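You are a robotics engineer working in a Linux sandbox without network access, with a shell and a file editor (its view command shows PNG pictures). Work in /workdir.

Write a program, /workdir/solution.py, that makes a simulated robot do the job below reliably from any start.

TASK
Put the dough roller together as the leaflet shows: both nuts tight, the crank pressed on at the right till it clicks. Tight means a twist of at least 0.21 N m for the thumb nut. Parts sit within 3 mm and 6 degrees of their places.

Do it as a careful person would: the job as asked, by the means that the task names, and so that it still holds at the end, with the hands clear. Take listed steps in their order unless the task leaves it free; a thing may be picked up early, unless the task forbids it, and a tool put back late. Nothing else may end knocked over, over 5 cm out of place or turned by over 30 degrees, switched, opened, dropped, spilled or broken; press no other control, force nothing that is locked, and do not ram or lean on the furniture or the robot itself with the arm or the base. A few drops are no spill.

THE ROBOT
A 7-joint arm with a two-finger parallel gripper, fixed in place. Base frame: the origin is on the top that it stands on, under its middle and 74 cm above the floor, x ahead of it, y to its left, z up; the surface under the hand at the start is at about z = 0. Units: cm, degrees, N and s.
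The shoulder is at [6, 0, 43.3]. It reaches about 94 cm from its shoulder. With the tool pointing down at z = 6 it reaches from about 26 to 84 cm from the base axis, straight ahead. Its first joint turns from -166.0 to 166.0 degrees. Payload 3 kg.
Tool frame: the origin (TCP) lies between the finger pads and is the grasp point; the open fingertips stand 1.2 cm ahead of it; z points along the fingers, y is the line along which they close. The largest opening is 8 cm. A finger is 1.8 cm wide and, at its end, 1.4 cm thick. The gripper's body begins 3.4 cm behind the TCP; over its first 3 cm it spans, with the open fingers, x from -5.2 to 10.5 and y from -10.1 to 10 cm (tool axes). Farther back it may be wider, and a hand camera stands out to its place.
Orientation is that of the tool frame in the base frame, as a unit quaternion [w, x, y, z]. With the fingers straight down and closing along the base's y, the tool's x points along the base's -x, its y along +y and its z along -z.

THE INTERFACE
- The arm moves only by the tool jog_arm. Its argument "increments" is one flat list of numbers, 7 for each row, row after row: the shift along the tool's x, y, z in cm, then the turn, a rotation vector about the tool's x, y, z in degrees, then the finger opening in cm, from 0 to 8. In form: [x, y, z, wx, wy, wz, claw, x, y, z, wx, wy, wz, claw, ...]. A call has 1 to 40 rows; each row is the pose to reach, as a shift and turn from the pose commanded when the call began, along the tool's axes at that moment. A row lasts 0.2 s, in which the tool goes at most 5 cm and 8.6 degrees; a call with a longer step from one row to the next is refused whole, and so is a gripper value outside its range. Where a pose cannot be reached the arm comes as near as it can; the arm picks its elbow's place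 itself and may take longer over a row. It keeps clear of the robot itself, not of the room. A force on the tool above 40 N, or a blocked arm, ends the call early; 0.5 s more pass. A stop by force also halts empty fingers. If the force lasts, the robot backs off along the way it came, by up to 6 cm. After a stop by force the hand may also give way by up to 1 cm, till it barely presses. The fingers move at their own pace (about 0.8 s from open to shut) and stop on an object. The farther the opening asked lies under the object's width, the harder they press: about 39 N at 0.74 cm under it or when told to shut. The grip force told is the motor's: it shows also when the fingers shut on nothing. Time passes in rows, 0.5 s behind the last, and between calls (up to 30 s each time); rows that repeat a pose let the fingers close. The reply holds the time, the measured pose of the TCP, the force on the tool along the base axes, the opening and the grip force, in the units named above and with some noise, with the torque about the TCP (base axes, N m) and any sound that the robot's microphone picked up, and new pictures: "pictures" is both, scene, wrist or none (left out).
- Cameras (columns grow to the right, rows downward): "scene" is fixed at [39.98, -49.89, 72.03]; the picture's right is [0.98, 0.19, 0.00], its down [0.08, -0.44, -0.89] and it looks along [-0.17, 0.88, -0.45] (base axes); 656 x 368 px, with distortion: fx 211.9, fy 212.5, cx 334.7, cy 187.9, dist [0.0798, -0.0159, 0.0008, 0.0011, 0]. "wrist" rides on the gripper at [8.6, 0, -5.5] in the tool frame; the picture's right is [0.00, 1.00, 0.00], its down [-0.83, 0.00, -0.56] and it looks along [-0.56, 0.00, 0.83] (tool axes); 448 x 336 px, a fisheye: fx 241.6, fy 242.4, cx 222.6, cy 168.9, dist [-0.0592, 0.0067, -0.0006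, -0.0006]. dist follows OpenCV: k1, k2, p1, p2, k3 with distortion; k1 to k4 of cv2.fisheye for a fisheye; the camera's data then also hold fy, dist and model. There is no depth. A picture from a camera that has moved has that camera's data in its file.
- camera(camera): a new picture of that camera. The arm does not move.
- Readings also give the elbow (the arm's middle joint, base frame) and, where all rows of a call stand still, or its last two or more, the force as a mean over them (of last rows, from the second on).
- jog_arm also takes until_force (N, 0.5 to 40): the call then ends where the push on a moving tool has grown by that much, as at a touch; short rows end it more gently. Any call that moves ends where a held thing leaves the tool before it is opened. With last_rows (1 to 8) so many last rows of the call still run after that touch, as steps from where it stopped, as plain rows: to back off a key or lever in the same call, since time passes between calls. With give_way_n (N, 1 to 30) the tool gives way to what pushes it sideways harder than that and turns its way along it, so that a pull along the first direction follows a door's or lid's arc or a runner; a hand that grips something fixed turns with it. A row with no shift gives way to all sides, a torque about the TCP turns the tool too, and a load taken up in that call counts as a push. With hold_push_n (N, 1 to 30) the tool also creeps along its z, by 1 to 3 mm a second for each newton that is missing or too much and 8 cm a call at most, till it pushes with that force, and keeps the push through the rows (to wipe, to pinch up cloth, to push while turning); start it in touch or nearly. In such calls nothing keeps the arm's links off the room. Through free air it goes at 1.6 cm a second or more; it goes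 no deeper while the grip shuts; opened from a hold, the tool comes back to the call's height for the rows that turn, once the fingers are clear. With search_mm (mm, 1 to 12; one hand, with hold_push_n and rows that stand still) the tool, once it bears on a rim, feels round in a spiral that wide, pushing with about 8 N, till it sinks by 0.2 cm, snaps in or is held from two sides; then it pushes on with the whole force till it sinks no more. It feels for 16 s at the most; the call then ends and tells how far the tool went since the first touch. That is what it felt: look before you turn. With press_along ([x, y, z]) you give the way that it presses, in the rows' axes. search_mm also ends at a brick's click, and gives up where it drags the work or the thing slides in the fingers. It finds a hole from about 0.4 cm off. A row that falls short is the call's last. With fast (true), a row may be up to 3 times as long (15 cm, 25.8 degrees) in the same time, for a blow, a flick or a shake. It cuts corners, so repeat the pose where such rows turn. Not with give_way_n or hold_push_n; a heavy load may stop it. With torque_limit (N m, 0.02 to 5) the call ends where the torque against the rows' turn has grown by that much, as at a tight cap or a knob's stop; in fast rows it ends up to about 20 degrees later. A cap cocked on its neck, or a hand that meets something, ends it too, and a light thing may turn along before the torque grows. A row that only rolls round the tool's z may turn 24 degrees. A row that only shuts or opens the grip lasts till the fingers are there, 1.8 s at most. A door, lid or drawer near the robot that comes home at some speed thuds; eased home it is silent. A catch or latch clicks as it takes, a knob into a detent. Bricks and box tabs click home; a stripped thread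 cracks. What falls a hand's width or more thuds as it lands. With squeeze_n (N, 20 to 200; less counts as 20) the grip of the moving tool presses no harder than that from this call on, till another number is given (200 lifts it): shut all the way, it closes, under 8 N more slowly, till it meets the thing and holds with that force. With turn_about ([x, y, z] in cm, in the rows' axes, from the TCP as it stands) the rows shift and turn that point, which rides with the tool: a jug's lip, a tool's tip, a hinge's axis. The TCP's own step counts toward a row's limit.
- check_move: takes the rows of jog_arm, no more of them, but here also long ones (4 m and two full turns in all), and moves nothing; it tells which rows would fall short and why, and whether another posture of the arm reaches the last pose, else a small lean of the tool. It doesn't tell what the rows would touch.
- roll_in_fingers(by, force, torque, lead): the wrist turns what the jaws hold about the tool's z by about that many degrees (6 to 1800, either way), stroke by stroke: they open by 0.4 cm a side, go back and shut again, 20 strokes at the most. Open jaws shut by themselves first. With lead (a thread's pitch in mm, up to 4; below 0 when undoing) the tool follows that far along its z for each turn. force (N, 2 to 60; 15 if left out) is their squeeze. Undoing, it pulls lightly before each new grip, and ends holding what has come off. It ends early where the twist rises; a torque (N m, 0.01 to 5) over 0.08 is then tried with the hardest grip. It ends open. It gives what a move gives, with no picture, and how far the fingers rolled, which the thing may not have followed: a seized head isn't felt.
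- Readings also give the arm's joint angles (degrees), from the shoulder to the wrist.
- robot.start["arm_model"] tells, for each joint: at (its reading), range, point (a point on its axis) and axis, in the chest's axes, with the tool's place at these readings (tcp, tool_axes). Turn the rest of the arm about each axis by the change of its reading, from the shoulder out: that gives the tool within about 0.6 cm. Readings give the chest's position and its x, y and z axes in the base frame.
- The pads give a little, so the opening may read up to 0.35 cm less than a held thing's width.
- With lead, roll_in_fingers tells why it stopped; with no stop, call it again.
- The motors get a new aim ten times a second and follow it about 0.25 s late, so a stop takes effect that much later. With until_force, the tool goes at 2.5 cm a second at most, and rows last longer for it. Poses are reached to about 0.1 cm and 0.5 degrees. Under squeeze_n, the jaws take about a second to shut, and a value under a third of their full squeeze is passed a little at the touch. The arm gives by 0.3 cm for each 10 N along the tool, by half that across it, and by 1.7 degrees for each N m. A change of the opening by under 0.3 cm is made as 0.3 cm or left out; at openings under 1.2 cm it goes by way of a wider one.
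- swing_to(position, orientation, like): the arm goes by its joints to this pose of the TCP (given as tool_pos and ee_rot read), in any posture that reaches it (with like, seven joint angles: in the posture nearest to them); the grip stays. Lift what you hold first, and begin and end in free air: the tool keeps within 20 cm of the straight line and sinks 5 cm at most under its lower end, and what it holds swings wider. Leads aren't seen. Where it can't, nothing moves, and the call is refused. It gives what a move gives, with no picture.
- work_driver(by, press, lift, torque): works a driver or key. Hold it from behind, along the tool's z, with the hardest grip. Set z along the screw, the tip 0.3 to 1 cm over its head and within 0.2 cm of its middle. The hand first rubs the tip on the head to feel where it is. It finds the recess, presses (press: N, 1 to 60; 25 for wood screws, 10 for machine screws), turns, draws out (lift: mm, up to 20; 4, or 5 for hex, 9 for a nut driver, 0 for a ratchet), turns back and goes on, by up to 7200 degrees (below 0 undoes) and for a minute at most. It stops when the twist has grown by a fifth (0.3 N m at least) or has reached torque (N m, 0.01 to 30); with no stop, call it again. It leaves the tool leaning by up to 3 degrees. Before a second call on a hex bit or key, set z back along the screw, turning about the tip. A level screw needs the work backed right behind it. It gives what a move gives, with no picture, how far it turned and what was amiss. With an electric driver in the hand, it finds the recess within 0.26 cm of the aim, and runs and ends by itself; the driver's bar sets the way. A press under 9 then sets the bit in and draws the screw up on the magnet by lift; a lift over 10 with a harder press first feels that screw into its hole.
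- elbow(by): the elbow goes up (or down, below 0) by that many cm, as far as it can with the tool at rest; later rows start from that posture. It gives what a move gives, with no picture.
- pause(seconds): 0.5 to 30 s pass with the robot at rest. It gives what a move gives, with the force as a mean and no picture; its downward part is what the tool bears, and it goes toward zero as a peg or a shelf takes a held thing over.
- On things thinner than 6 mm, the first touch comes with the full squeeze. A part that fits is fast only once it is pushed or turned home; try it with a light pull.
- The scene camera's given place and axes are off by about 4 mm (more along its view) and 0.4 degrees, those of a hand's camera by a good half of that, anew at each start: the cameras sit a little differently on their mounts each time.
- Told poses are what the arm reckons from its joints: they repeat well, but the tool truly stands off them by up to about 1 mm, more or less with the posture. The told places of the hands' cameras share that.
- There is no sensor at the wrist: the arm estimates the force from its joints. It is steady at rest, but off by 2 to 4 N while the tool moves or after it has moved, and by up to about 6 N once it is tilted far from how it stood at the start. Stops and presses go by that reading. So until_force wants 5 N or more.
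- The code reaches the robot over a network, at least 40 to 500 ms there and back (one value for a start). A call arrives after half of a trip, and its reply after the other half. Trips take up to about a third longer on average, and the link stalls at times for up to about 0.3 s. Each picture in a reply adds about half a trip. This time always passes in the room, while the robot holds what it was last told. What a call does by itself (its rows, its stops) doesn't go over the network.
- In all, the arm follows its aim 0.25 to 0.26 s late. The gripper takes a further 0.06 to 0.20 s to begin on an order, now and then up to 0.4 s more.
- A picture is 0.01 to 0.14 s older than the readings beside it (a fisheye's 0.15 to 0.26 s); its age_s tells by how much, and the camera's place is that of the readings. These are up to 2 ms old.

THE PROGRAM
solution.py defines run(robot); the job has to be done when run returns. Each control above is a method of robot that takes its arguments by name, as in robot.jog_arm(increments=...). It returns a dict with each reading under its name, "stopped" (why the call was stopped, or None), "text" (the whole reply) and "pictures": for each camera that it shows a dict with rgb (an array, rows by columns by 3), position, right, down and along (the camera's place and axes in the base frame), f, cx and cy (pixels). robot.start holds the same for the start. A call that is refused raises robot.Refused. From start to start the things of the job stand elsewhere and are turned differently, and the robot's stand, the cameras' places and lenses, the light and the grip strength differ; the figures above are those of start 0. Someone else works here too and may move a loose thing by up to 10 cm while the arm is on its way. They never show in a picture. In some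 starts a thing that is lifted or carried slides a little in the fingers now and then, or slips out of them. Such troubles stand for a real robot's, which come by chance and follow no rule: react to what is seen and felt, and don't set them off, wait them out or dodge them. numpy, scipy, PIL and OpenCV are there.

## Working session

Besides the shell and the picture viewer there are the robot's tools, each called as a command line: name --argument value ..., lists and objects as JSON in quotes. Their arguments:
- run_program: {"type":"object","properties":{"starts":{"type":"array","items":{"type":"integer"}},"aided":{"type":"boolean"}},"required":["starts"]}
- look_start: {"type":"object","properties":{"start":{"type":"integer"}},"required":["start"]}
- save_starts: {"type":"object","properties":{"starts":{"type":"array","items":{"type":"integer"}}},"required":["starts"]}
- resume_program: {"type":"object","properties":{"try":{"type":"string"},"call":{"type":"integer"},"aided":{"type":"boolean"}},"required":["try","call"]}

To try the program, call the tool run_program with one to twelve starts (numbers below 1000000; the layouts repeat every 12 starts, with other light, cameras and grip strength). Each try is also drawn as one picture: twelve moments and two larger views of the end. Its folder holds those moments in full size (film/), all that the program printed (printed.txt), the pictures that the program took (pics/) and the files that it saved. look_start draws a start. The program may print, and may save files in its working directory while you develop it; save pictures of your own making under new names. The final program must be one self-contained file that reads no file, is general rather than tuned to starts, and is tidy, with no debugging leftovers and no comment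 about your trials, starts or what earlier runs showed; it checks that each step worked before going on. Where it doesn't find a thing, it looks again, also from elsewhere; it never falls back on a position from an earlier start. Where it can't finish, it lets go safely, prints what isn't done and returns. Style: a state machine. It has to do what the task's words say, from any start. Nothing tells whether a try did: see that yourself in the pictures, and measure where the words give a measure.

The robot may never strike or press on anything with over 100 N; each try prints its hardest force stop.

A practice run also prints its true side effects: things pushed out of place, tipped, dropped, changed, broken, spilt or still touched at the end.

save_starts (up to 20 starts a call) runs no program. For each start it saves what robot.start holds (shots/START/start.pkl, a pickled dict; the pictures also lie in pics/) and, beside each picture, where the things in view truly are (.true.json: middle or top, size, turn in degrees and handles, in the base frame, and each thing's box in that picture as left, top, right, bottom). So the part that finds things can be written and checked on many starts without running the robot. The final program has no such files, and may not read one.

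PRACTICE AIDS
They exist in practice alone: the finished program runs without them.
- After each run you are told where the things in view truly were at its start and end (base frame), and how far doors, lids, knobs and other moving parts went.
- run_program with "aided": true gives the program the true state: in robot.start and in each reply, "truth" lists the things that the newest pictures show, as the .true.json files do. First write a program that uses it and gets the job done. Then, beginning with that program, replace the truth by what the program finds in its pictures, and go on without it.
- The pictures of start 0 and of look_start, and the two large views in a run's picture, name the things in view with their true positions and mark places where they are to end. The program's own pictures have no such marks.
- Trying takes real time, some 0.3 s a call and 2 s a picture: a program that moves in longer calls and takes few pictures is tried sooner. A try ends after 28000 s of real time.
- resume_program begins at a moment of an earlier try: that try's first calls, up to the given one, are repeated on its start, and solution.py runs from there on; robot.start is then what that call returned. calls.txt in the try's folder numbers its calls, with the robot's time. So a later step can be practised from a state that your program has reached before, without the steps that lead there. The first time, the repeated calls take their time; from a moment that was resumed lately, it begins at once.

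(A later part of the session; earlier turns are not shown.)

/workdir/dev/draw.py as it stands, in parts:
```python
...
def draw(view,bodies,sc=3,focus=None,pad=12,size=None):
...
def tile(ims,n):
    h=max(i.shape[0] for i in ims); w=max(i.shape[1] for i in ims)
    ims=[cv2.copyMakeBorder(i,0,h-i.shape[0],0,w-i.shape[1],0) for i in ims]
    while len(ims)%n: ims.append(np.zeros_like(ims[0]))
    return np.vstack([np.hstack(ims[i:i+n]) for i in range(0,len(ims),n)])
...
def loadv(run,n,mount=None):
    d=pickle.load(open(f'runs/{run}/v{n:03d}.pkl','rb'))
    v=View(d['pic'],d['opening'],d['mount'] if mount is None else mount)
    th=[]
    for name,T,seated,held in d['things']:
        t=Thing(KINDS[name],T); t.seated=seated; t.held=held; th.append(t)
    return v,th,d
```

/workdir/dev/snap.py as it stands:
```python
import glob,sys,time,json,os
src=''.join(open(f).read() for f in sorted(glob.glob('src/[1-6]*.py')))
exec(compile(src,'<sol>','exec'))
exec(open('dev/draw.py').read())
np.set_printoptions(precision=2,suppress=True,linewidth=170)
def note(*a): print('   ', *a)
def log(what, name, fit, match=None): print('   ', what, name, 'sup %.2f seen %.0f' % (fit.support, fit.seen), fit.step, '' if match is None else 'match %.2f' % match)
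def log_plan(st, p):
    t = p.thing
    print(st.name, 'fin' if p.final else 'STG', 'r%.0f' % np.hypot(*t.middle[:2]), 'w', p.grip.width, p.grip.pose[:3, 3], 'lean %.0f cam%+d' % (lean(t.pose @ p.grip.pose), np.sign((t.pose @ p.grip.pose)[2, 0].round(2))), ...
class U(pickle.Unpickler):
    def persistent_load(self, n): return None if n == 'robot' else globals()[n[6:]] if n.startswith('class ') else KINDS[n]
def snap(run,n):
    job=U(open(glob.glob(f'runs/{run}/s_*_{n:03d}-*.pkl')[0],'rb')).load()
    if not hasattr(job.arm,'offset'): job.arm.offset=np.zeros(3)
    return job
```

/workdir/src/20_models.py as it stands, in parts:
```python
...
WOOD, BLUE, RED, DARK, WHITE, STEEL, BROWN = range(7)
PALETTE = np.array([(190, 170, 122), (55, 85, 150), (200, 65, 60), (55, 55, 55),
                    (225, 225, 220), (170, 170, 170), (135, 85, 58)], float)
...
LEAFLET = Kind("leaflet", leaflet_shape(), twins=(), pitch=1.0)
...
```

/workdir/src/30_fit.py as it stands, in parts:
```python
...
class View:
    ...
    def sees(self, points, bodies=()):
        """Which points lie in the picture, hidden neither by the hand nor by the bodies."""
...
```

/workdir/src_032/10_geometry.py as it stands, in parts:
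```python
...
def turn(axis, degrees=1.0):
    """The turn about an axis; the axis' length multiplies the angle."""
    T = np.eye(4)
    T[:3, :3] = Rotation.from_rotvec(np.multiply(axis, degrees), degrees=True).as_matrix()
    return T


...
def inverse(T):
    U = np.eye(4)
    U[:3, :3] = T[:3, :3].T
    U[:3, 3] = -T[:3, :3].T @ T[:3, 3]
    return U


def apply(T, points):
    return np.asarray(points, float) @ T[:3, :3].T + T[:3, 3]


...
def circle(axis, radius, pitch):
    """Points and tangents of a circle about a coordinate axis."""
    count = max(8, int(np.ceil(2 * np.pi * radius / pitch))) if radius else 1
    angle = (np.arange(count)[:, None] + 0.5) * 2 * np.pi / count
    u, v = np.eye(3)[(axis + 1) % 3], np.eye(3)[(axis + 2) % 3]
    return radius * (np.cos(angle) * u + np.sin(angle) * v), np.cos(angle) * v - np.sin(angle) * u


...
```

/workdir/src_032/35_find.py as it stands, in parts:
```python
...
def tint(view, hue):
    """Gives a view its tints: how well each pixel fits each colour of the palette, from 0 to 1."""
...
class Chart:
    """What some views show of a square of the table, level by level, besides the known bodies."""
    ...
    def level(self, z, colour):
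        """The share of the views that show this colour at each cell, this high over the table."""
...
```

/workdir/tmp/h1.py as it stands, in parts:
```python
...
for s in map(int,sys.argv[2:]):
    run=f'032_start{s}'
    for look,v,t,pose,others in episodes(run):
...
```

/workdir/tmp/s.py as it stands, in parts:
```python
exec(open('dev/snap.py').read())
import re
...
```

View /workdir/tmp/a.png

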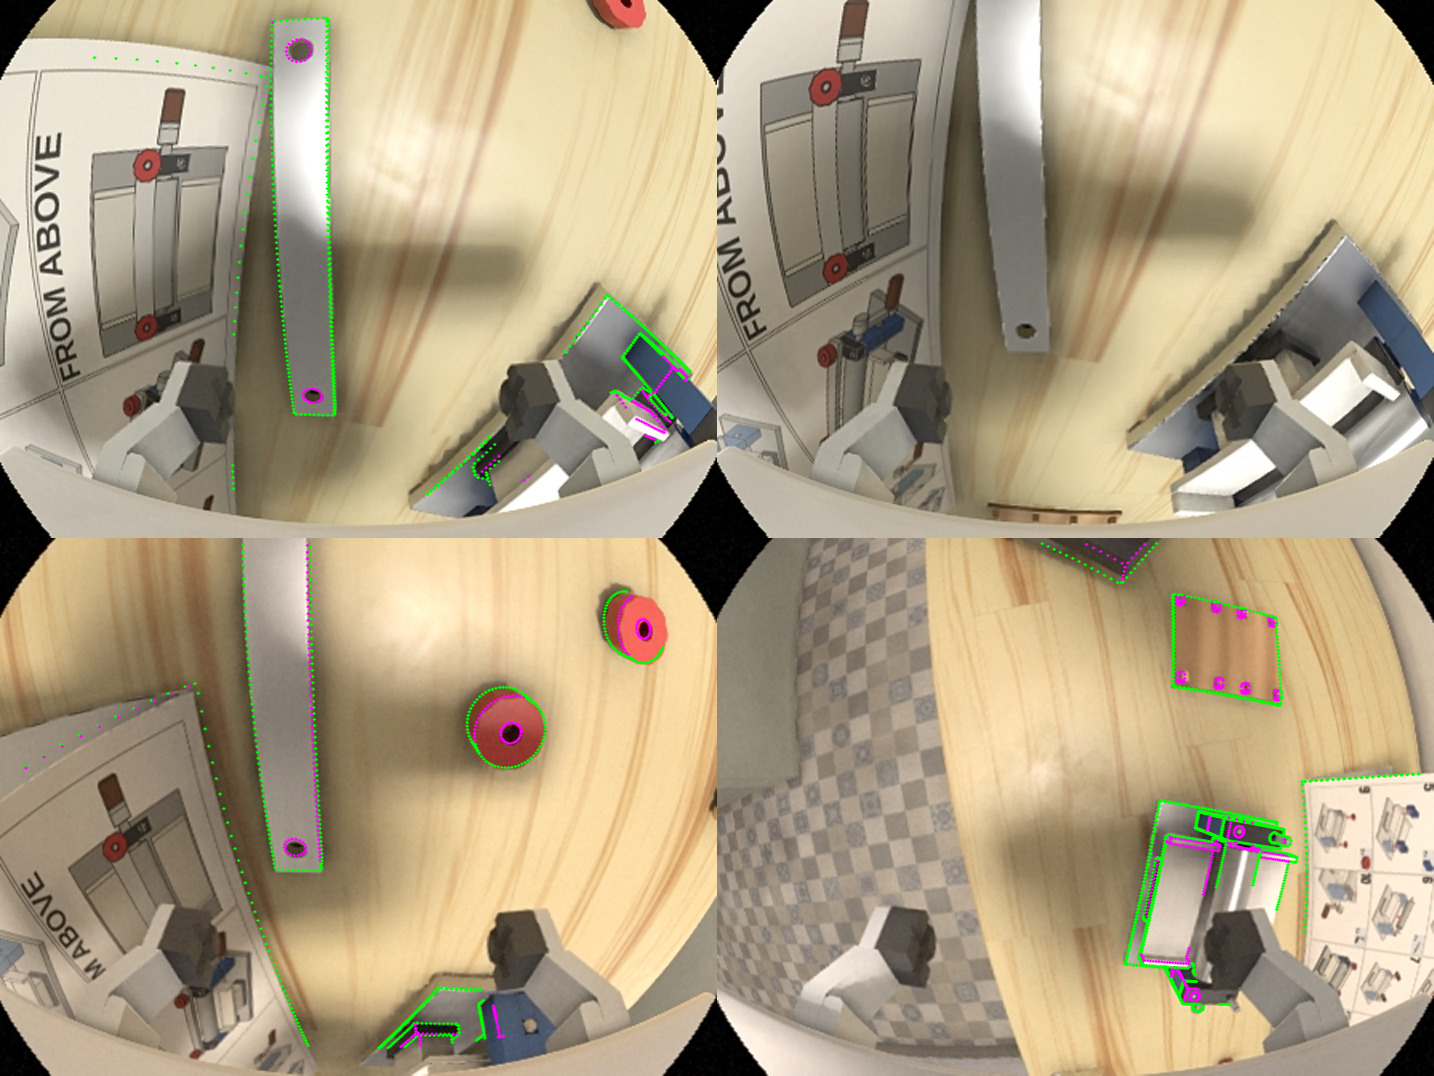

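```bash
cd /workdir && cat > tmp/lf.py <<'EOF'
import glob,sys,re,pickle
for f in sorted(glob.glob('src/[1-5]*.py')): exec(open(f).read())
exec(open('dev/draw.py').read())
np.set_printoptions(precision=2,suppress=True,linewidth=170)
ims=[]
for s in sys.argv[1:]:
    run='032_start'+s
    v,th,d=loadv(run,14); L=[t for t in th if t.kind is LEAFLET][0]; mount=d['mount']
    best=[]
    for k in range(1,45):
        v,th,d=loadv(run,k,mount)
        P=apply(L.pose,[(-21,0,0),(21,0,0),(21,32,0),(-21,32,0)])
        best.append((v.sees(P).sum()-np.linalg.norm(v.eye-L.middle)/100,k))
    for _,k in sorted(best)[::-1][:3]:
        v,th,d=loadv(run,k,mount); ims.append(draw(v,[L.body],1.3))
cv2.imwrite('tmp/a.png',tile(ims,3))
EOF
python tmp/lf.py 14 16 13
```

```text
(no output)
```

View /workdir/tmp/a.png

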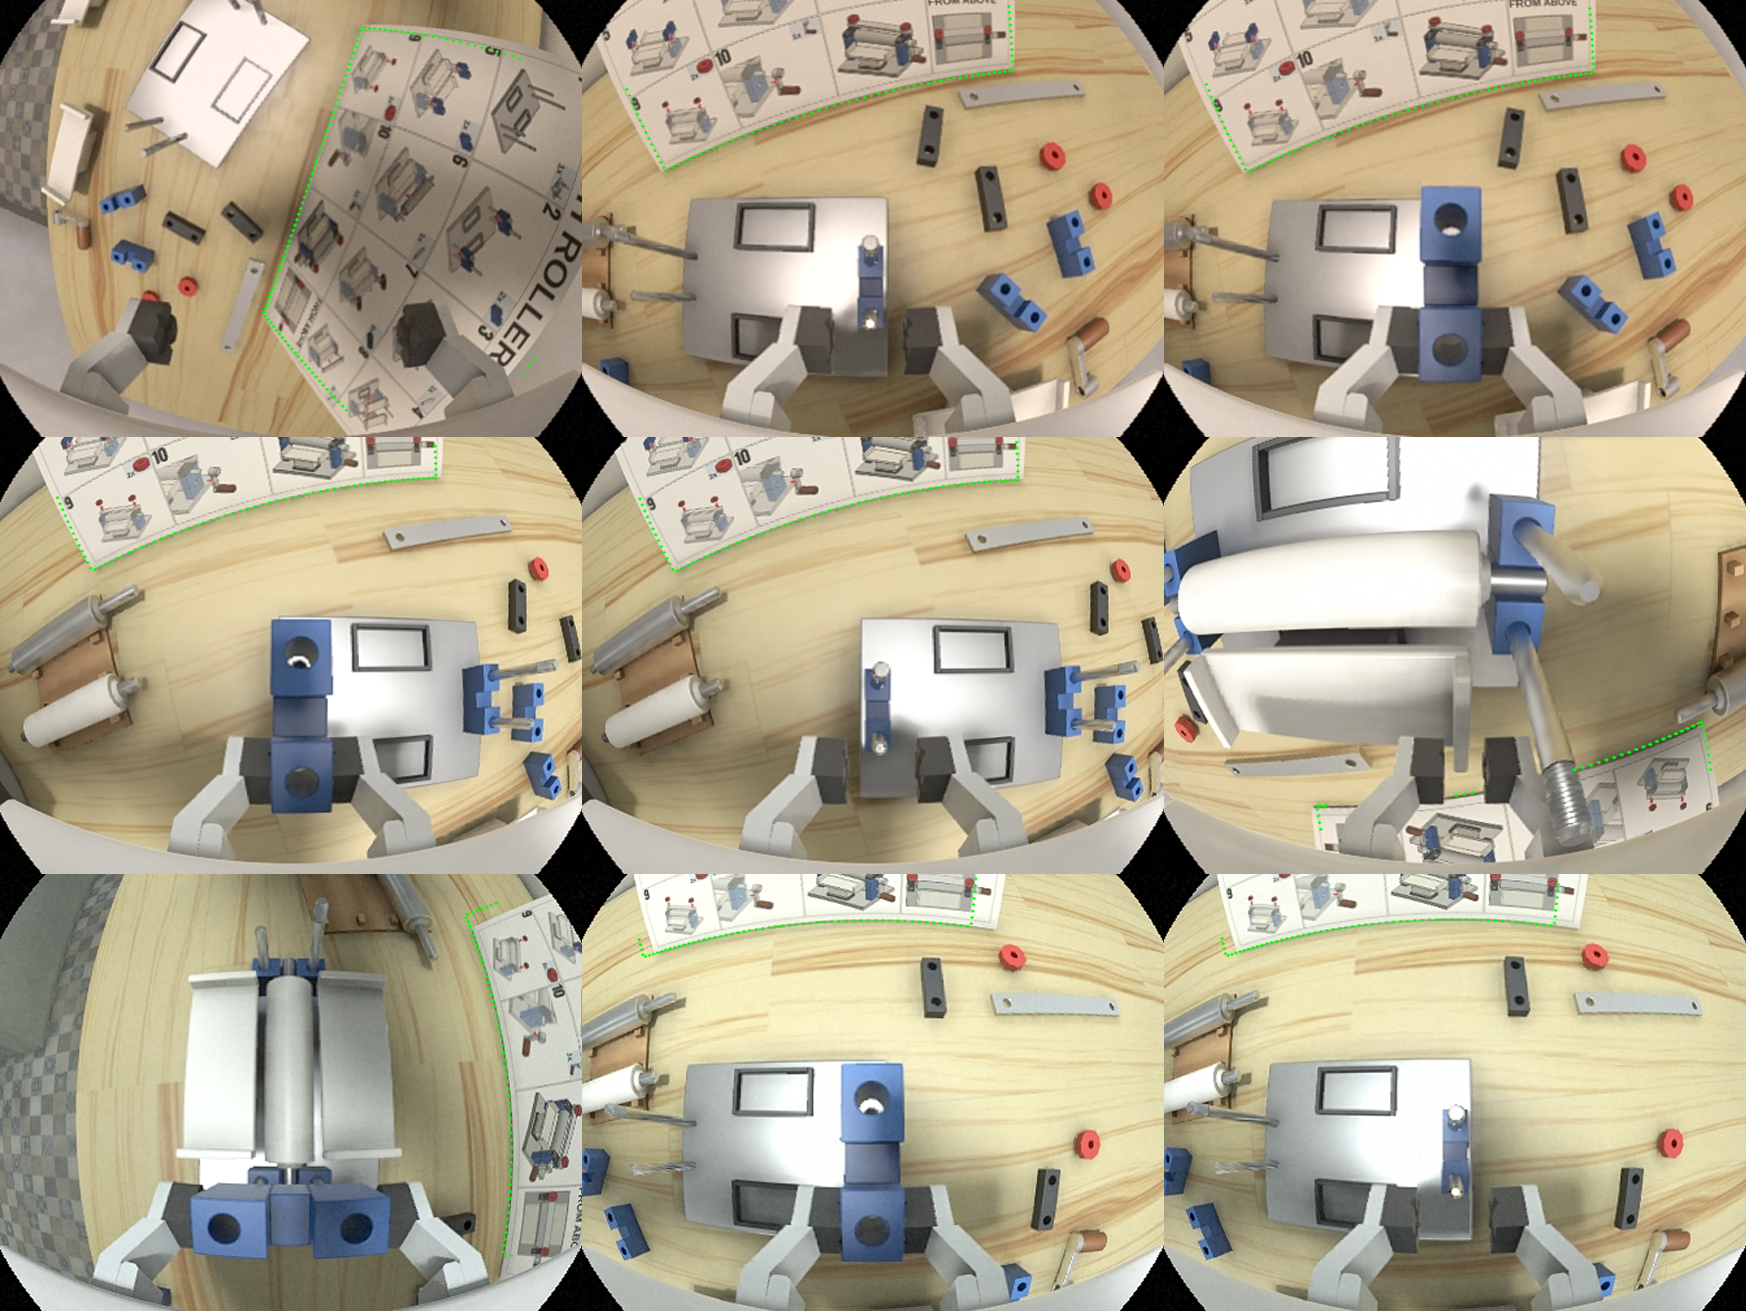

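```bash
cd /workdir && cat > tmp/lay.py <<'EOF'
exec(open('dev/snap.py').read())
ims=[]
for s in range(12,24):
    job=snap(f'032_start{s}',3)
    img=np.full((440,440,3),255,np.uint8); sc=4
    T=turn(Z,-job.bearing)
    px=lambda p:(int(220-apply(T,[p[0],p[1],0])[1]*sc),int(400-apply(T,[p[0],p[1],0])[0]*sc))
    vs=[tint(loadv(f'032_start{s}',k,job.arm.mount)[0],job.hue) for k in range(1,11)]
    ch=Chart(vs,[t.body for t in job.things],apply(inverse(T),(54,0,0)),55,1.0); W=ch.level(0,WOOD)
    for p in ch.cells[W>0.6]: cv2.circle(img,px(p),2,(170,230,240),-1)
    for r in (40,70): cv2.circle(img,px((6,0)),r*sc,(0,200,0),1)
    for t in job.things:
        P=apply(t.pose,t.kind.skin)
        for p in P[P[:,2]<30][::2]: cv2.circle(img,px(p),0,tuple(int(c*.8) for c in PALETTE[t.kind.shape.solids[0].colour][::-1]),-1)
    cv2.polylines(img,[np.array([px(p) for p in job.table[:,0]])],True,(255,0,255))
    cv2.putText(img,str(s),(5,20),0,0.7,(0,0,0))
    ims.append(img)
cv2.imwrite('tmp/a.png',tile(ims,4))
EOF
python tmp/lay.py
```

```text
(no output)
```

View /workdir/tmp/a.png

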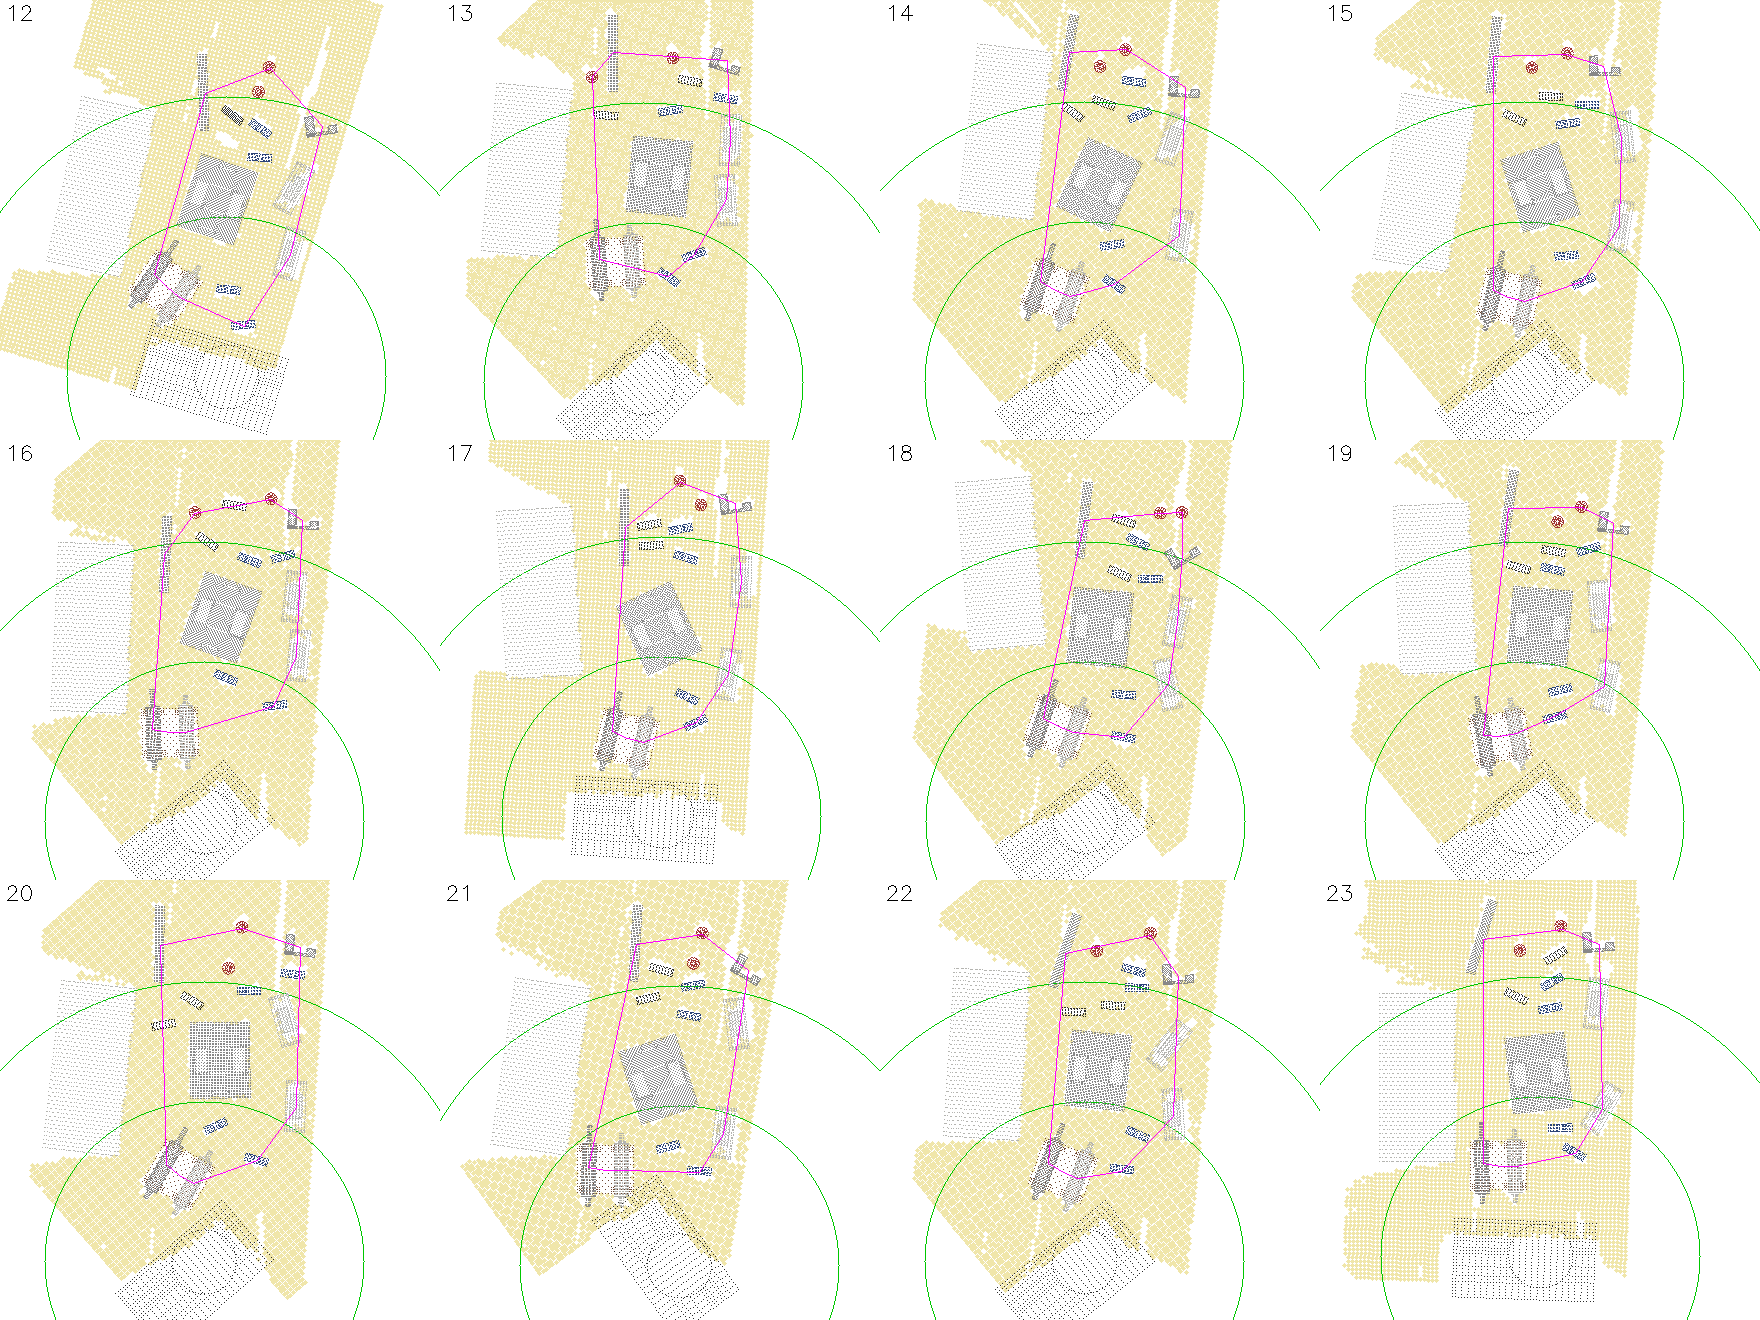

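```bash
cd /workdir && for s in 12 14 20; do echo == $s; grep -n -m1 -B5 -A1 -i "left the\|leaves\|slip\|no longer" runs/032_start$s/moves.txt | sed 's/ T \[[^]]*\]//' | cut -c1-210; done
```

```text
== 12
158-158 t=363.8 jog_arm {'until_force': 8} [27.18  5.94  2.78] F [0.6 0.3 0.4] w 7.56 0.0  
159-159 t=365.7 jog_arm {} [27.18  5.94  2.79] F [0.4 0.2 0.5] w 5.76 36.8  
160-160 t=369.3 jog_arm {'until_force': 14} [27.05  5.82  9.76] F [ 1.3 -0.2 -0.7] w 5.76 37.0  
161-161 t=370.1 jog_arm {'pictures': 'wrist'} [27.05  5.82  9.75] F [ 1.3 -0.2 -0.7] w 5.76 37.1  
162-162 t=371.8 jog_arm {} [27.04  5.81 16.07] F [0.4 1.1 0.1] w 5.76 36.8  
163:163 t=373.0 swing_to {} [29.83  6.68 16.19] F [ 1.8 -0.9 -0.3] w 0.0 0.1 thud the held thing left the tool; the commanded pose is now the measured one
164-164 t=374.6 jog_arm {} [29.78  6.68 16.18] F [1.1 0.4 0.3] w 6.82 0.1  
== 14
423-423 t=1412.4 jog_arm {'pictures': 'wrist'} [ 43.89 -68.26   9.03] F [-0.5  0.   2.4] w 3.94 0.1  
424-424 t=1417.3 jog_arm {'until_force': 8} [ 43.99 -68.1    1.97] F [ 1.5 -0.4  0.1] w 3.94 0.1  
425-425 t=1419.2 jog_arm {} [ 44.   -68.1    1.98] F [ 1.8 -0.4  0. ] w 2.1 34.3  
426-426 t=1423.2 jog_arm {'until_force': 14} [ 43.89 -68.21   8.97] F [ 0.4  1.3 -0.5] w 2.1 33.7  
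427-427 t=1424.3 jog_arm {'pictures': 'wrist'} [ 43.9  -68.24   9.  ] F [ 0.1  1.2 -0.3] w 2.1 33.6  
428:428 t=1426.8 jog_arm {} [ 43.98 -68.2   16.15] F [2.7 0.8 1.4] w 0.0 23.7 thud stopped in row 5: the held thing left the tool; the commanded pose is now the measured one
429-429 t=1428.7 jog_arm {} [ 43.98 -68.2   16.13] F [2.6 1.  1.5] w 3.19 0.1 thud, thud 
== 20
132-132 t=348.6 jog_arm {} [ 24.4  -47.02  16.08] F [ 0.1  1.1 -0.2] w 2.34 0.1  
133-133 t=350.9 jog_arm {'until_force': 10} [ 24.37 -47.03  13.16] F [0.8 0.3 2.3] w 2.34 0.1  
134-134 t=352.1 jog_arm {'pictures': 'wrist'} [ 24.37 -47.04  13.18] F [0.7 0.1 2.2] w 2.34 0.0  
135-135 t=357.2 jog_arm {'until_force': 8} [ 24.39 -46.96   6.14] F [-0.5  0.7  1.6] w 2.34 0.1  
136-136 t=359.3 jog_arm {} [ 24.39 -46.97   6.17] F [-0.4  0.7  1.5] w 0.55 39.5  
137:137 t=363.5 jog_arm {'until_force': 14} [ 24.39 -47.02  13.16] F [-0.1  0.2  0.1] w 0.0 27.7  stopped in row 15: the held thing left the tool; the commanded pose is now the measured one
138-138 t=365.2 jog_arm {} [ 24.4  -47.03  13.15] F [-0.1  0.2  0.2] w 1.5 0.2  
```

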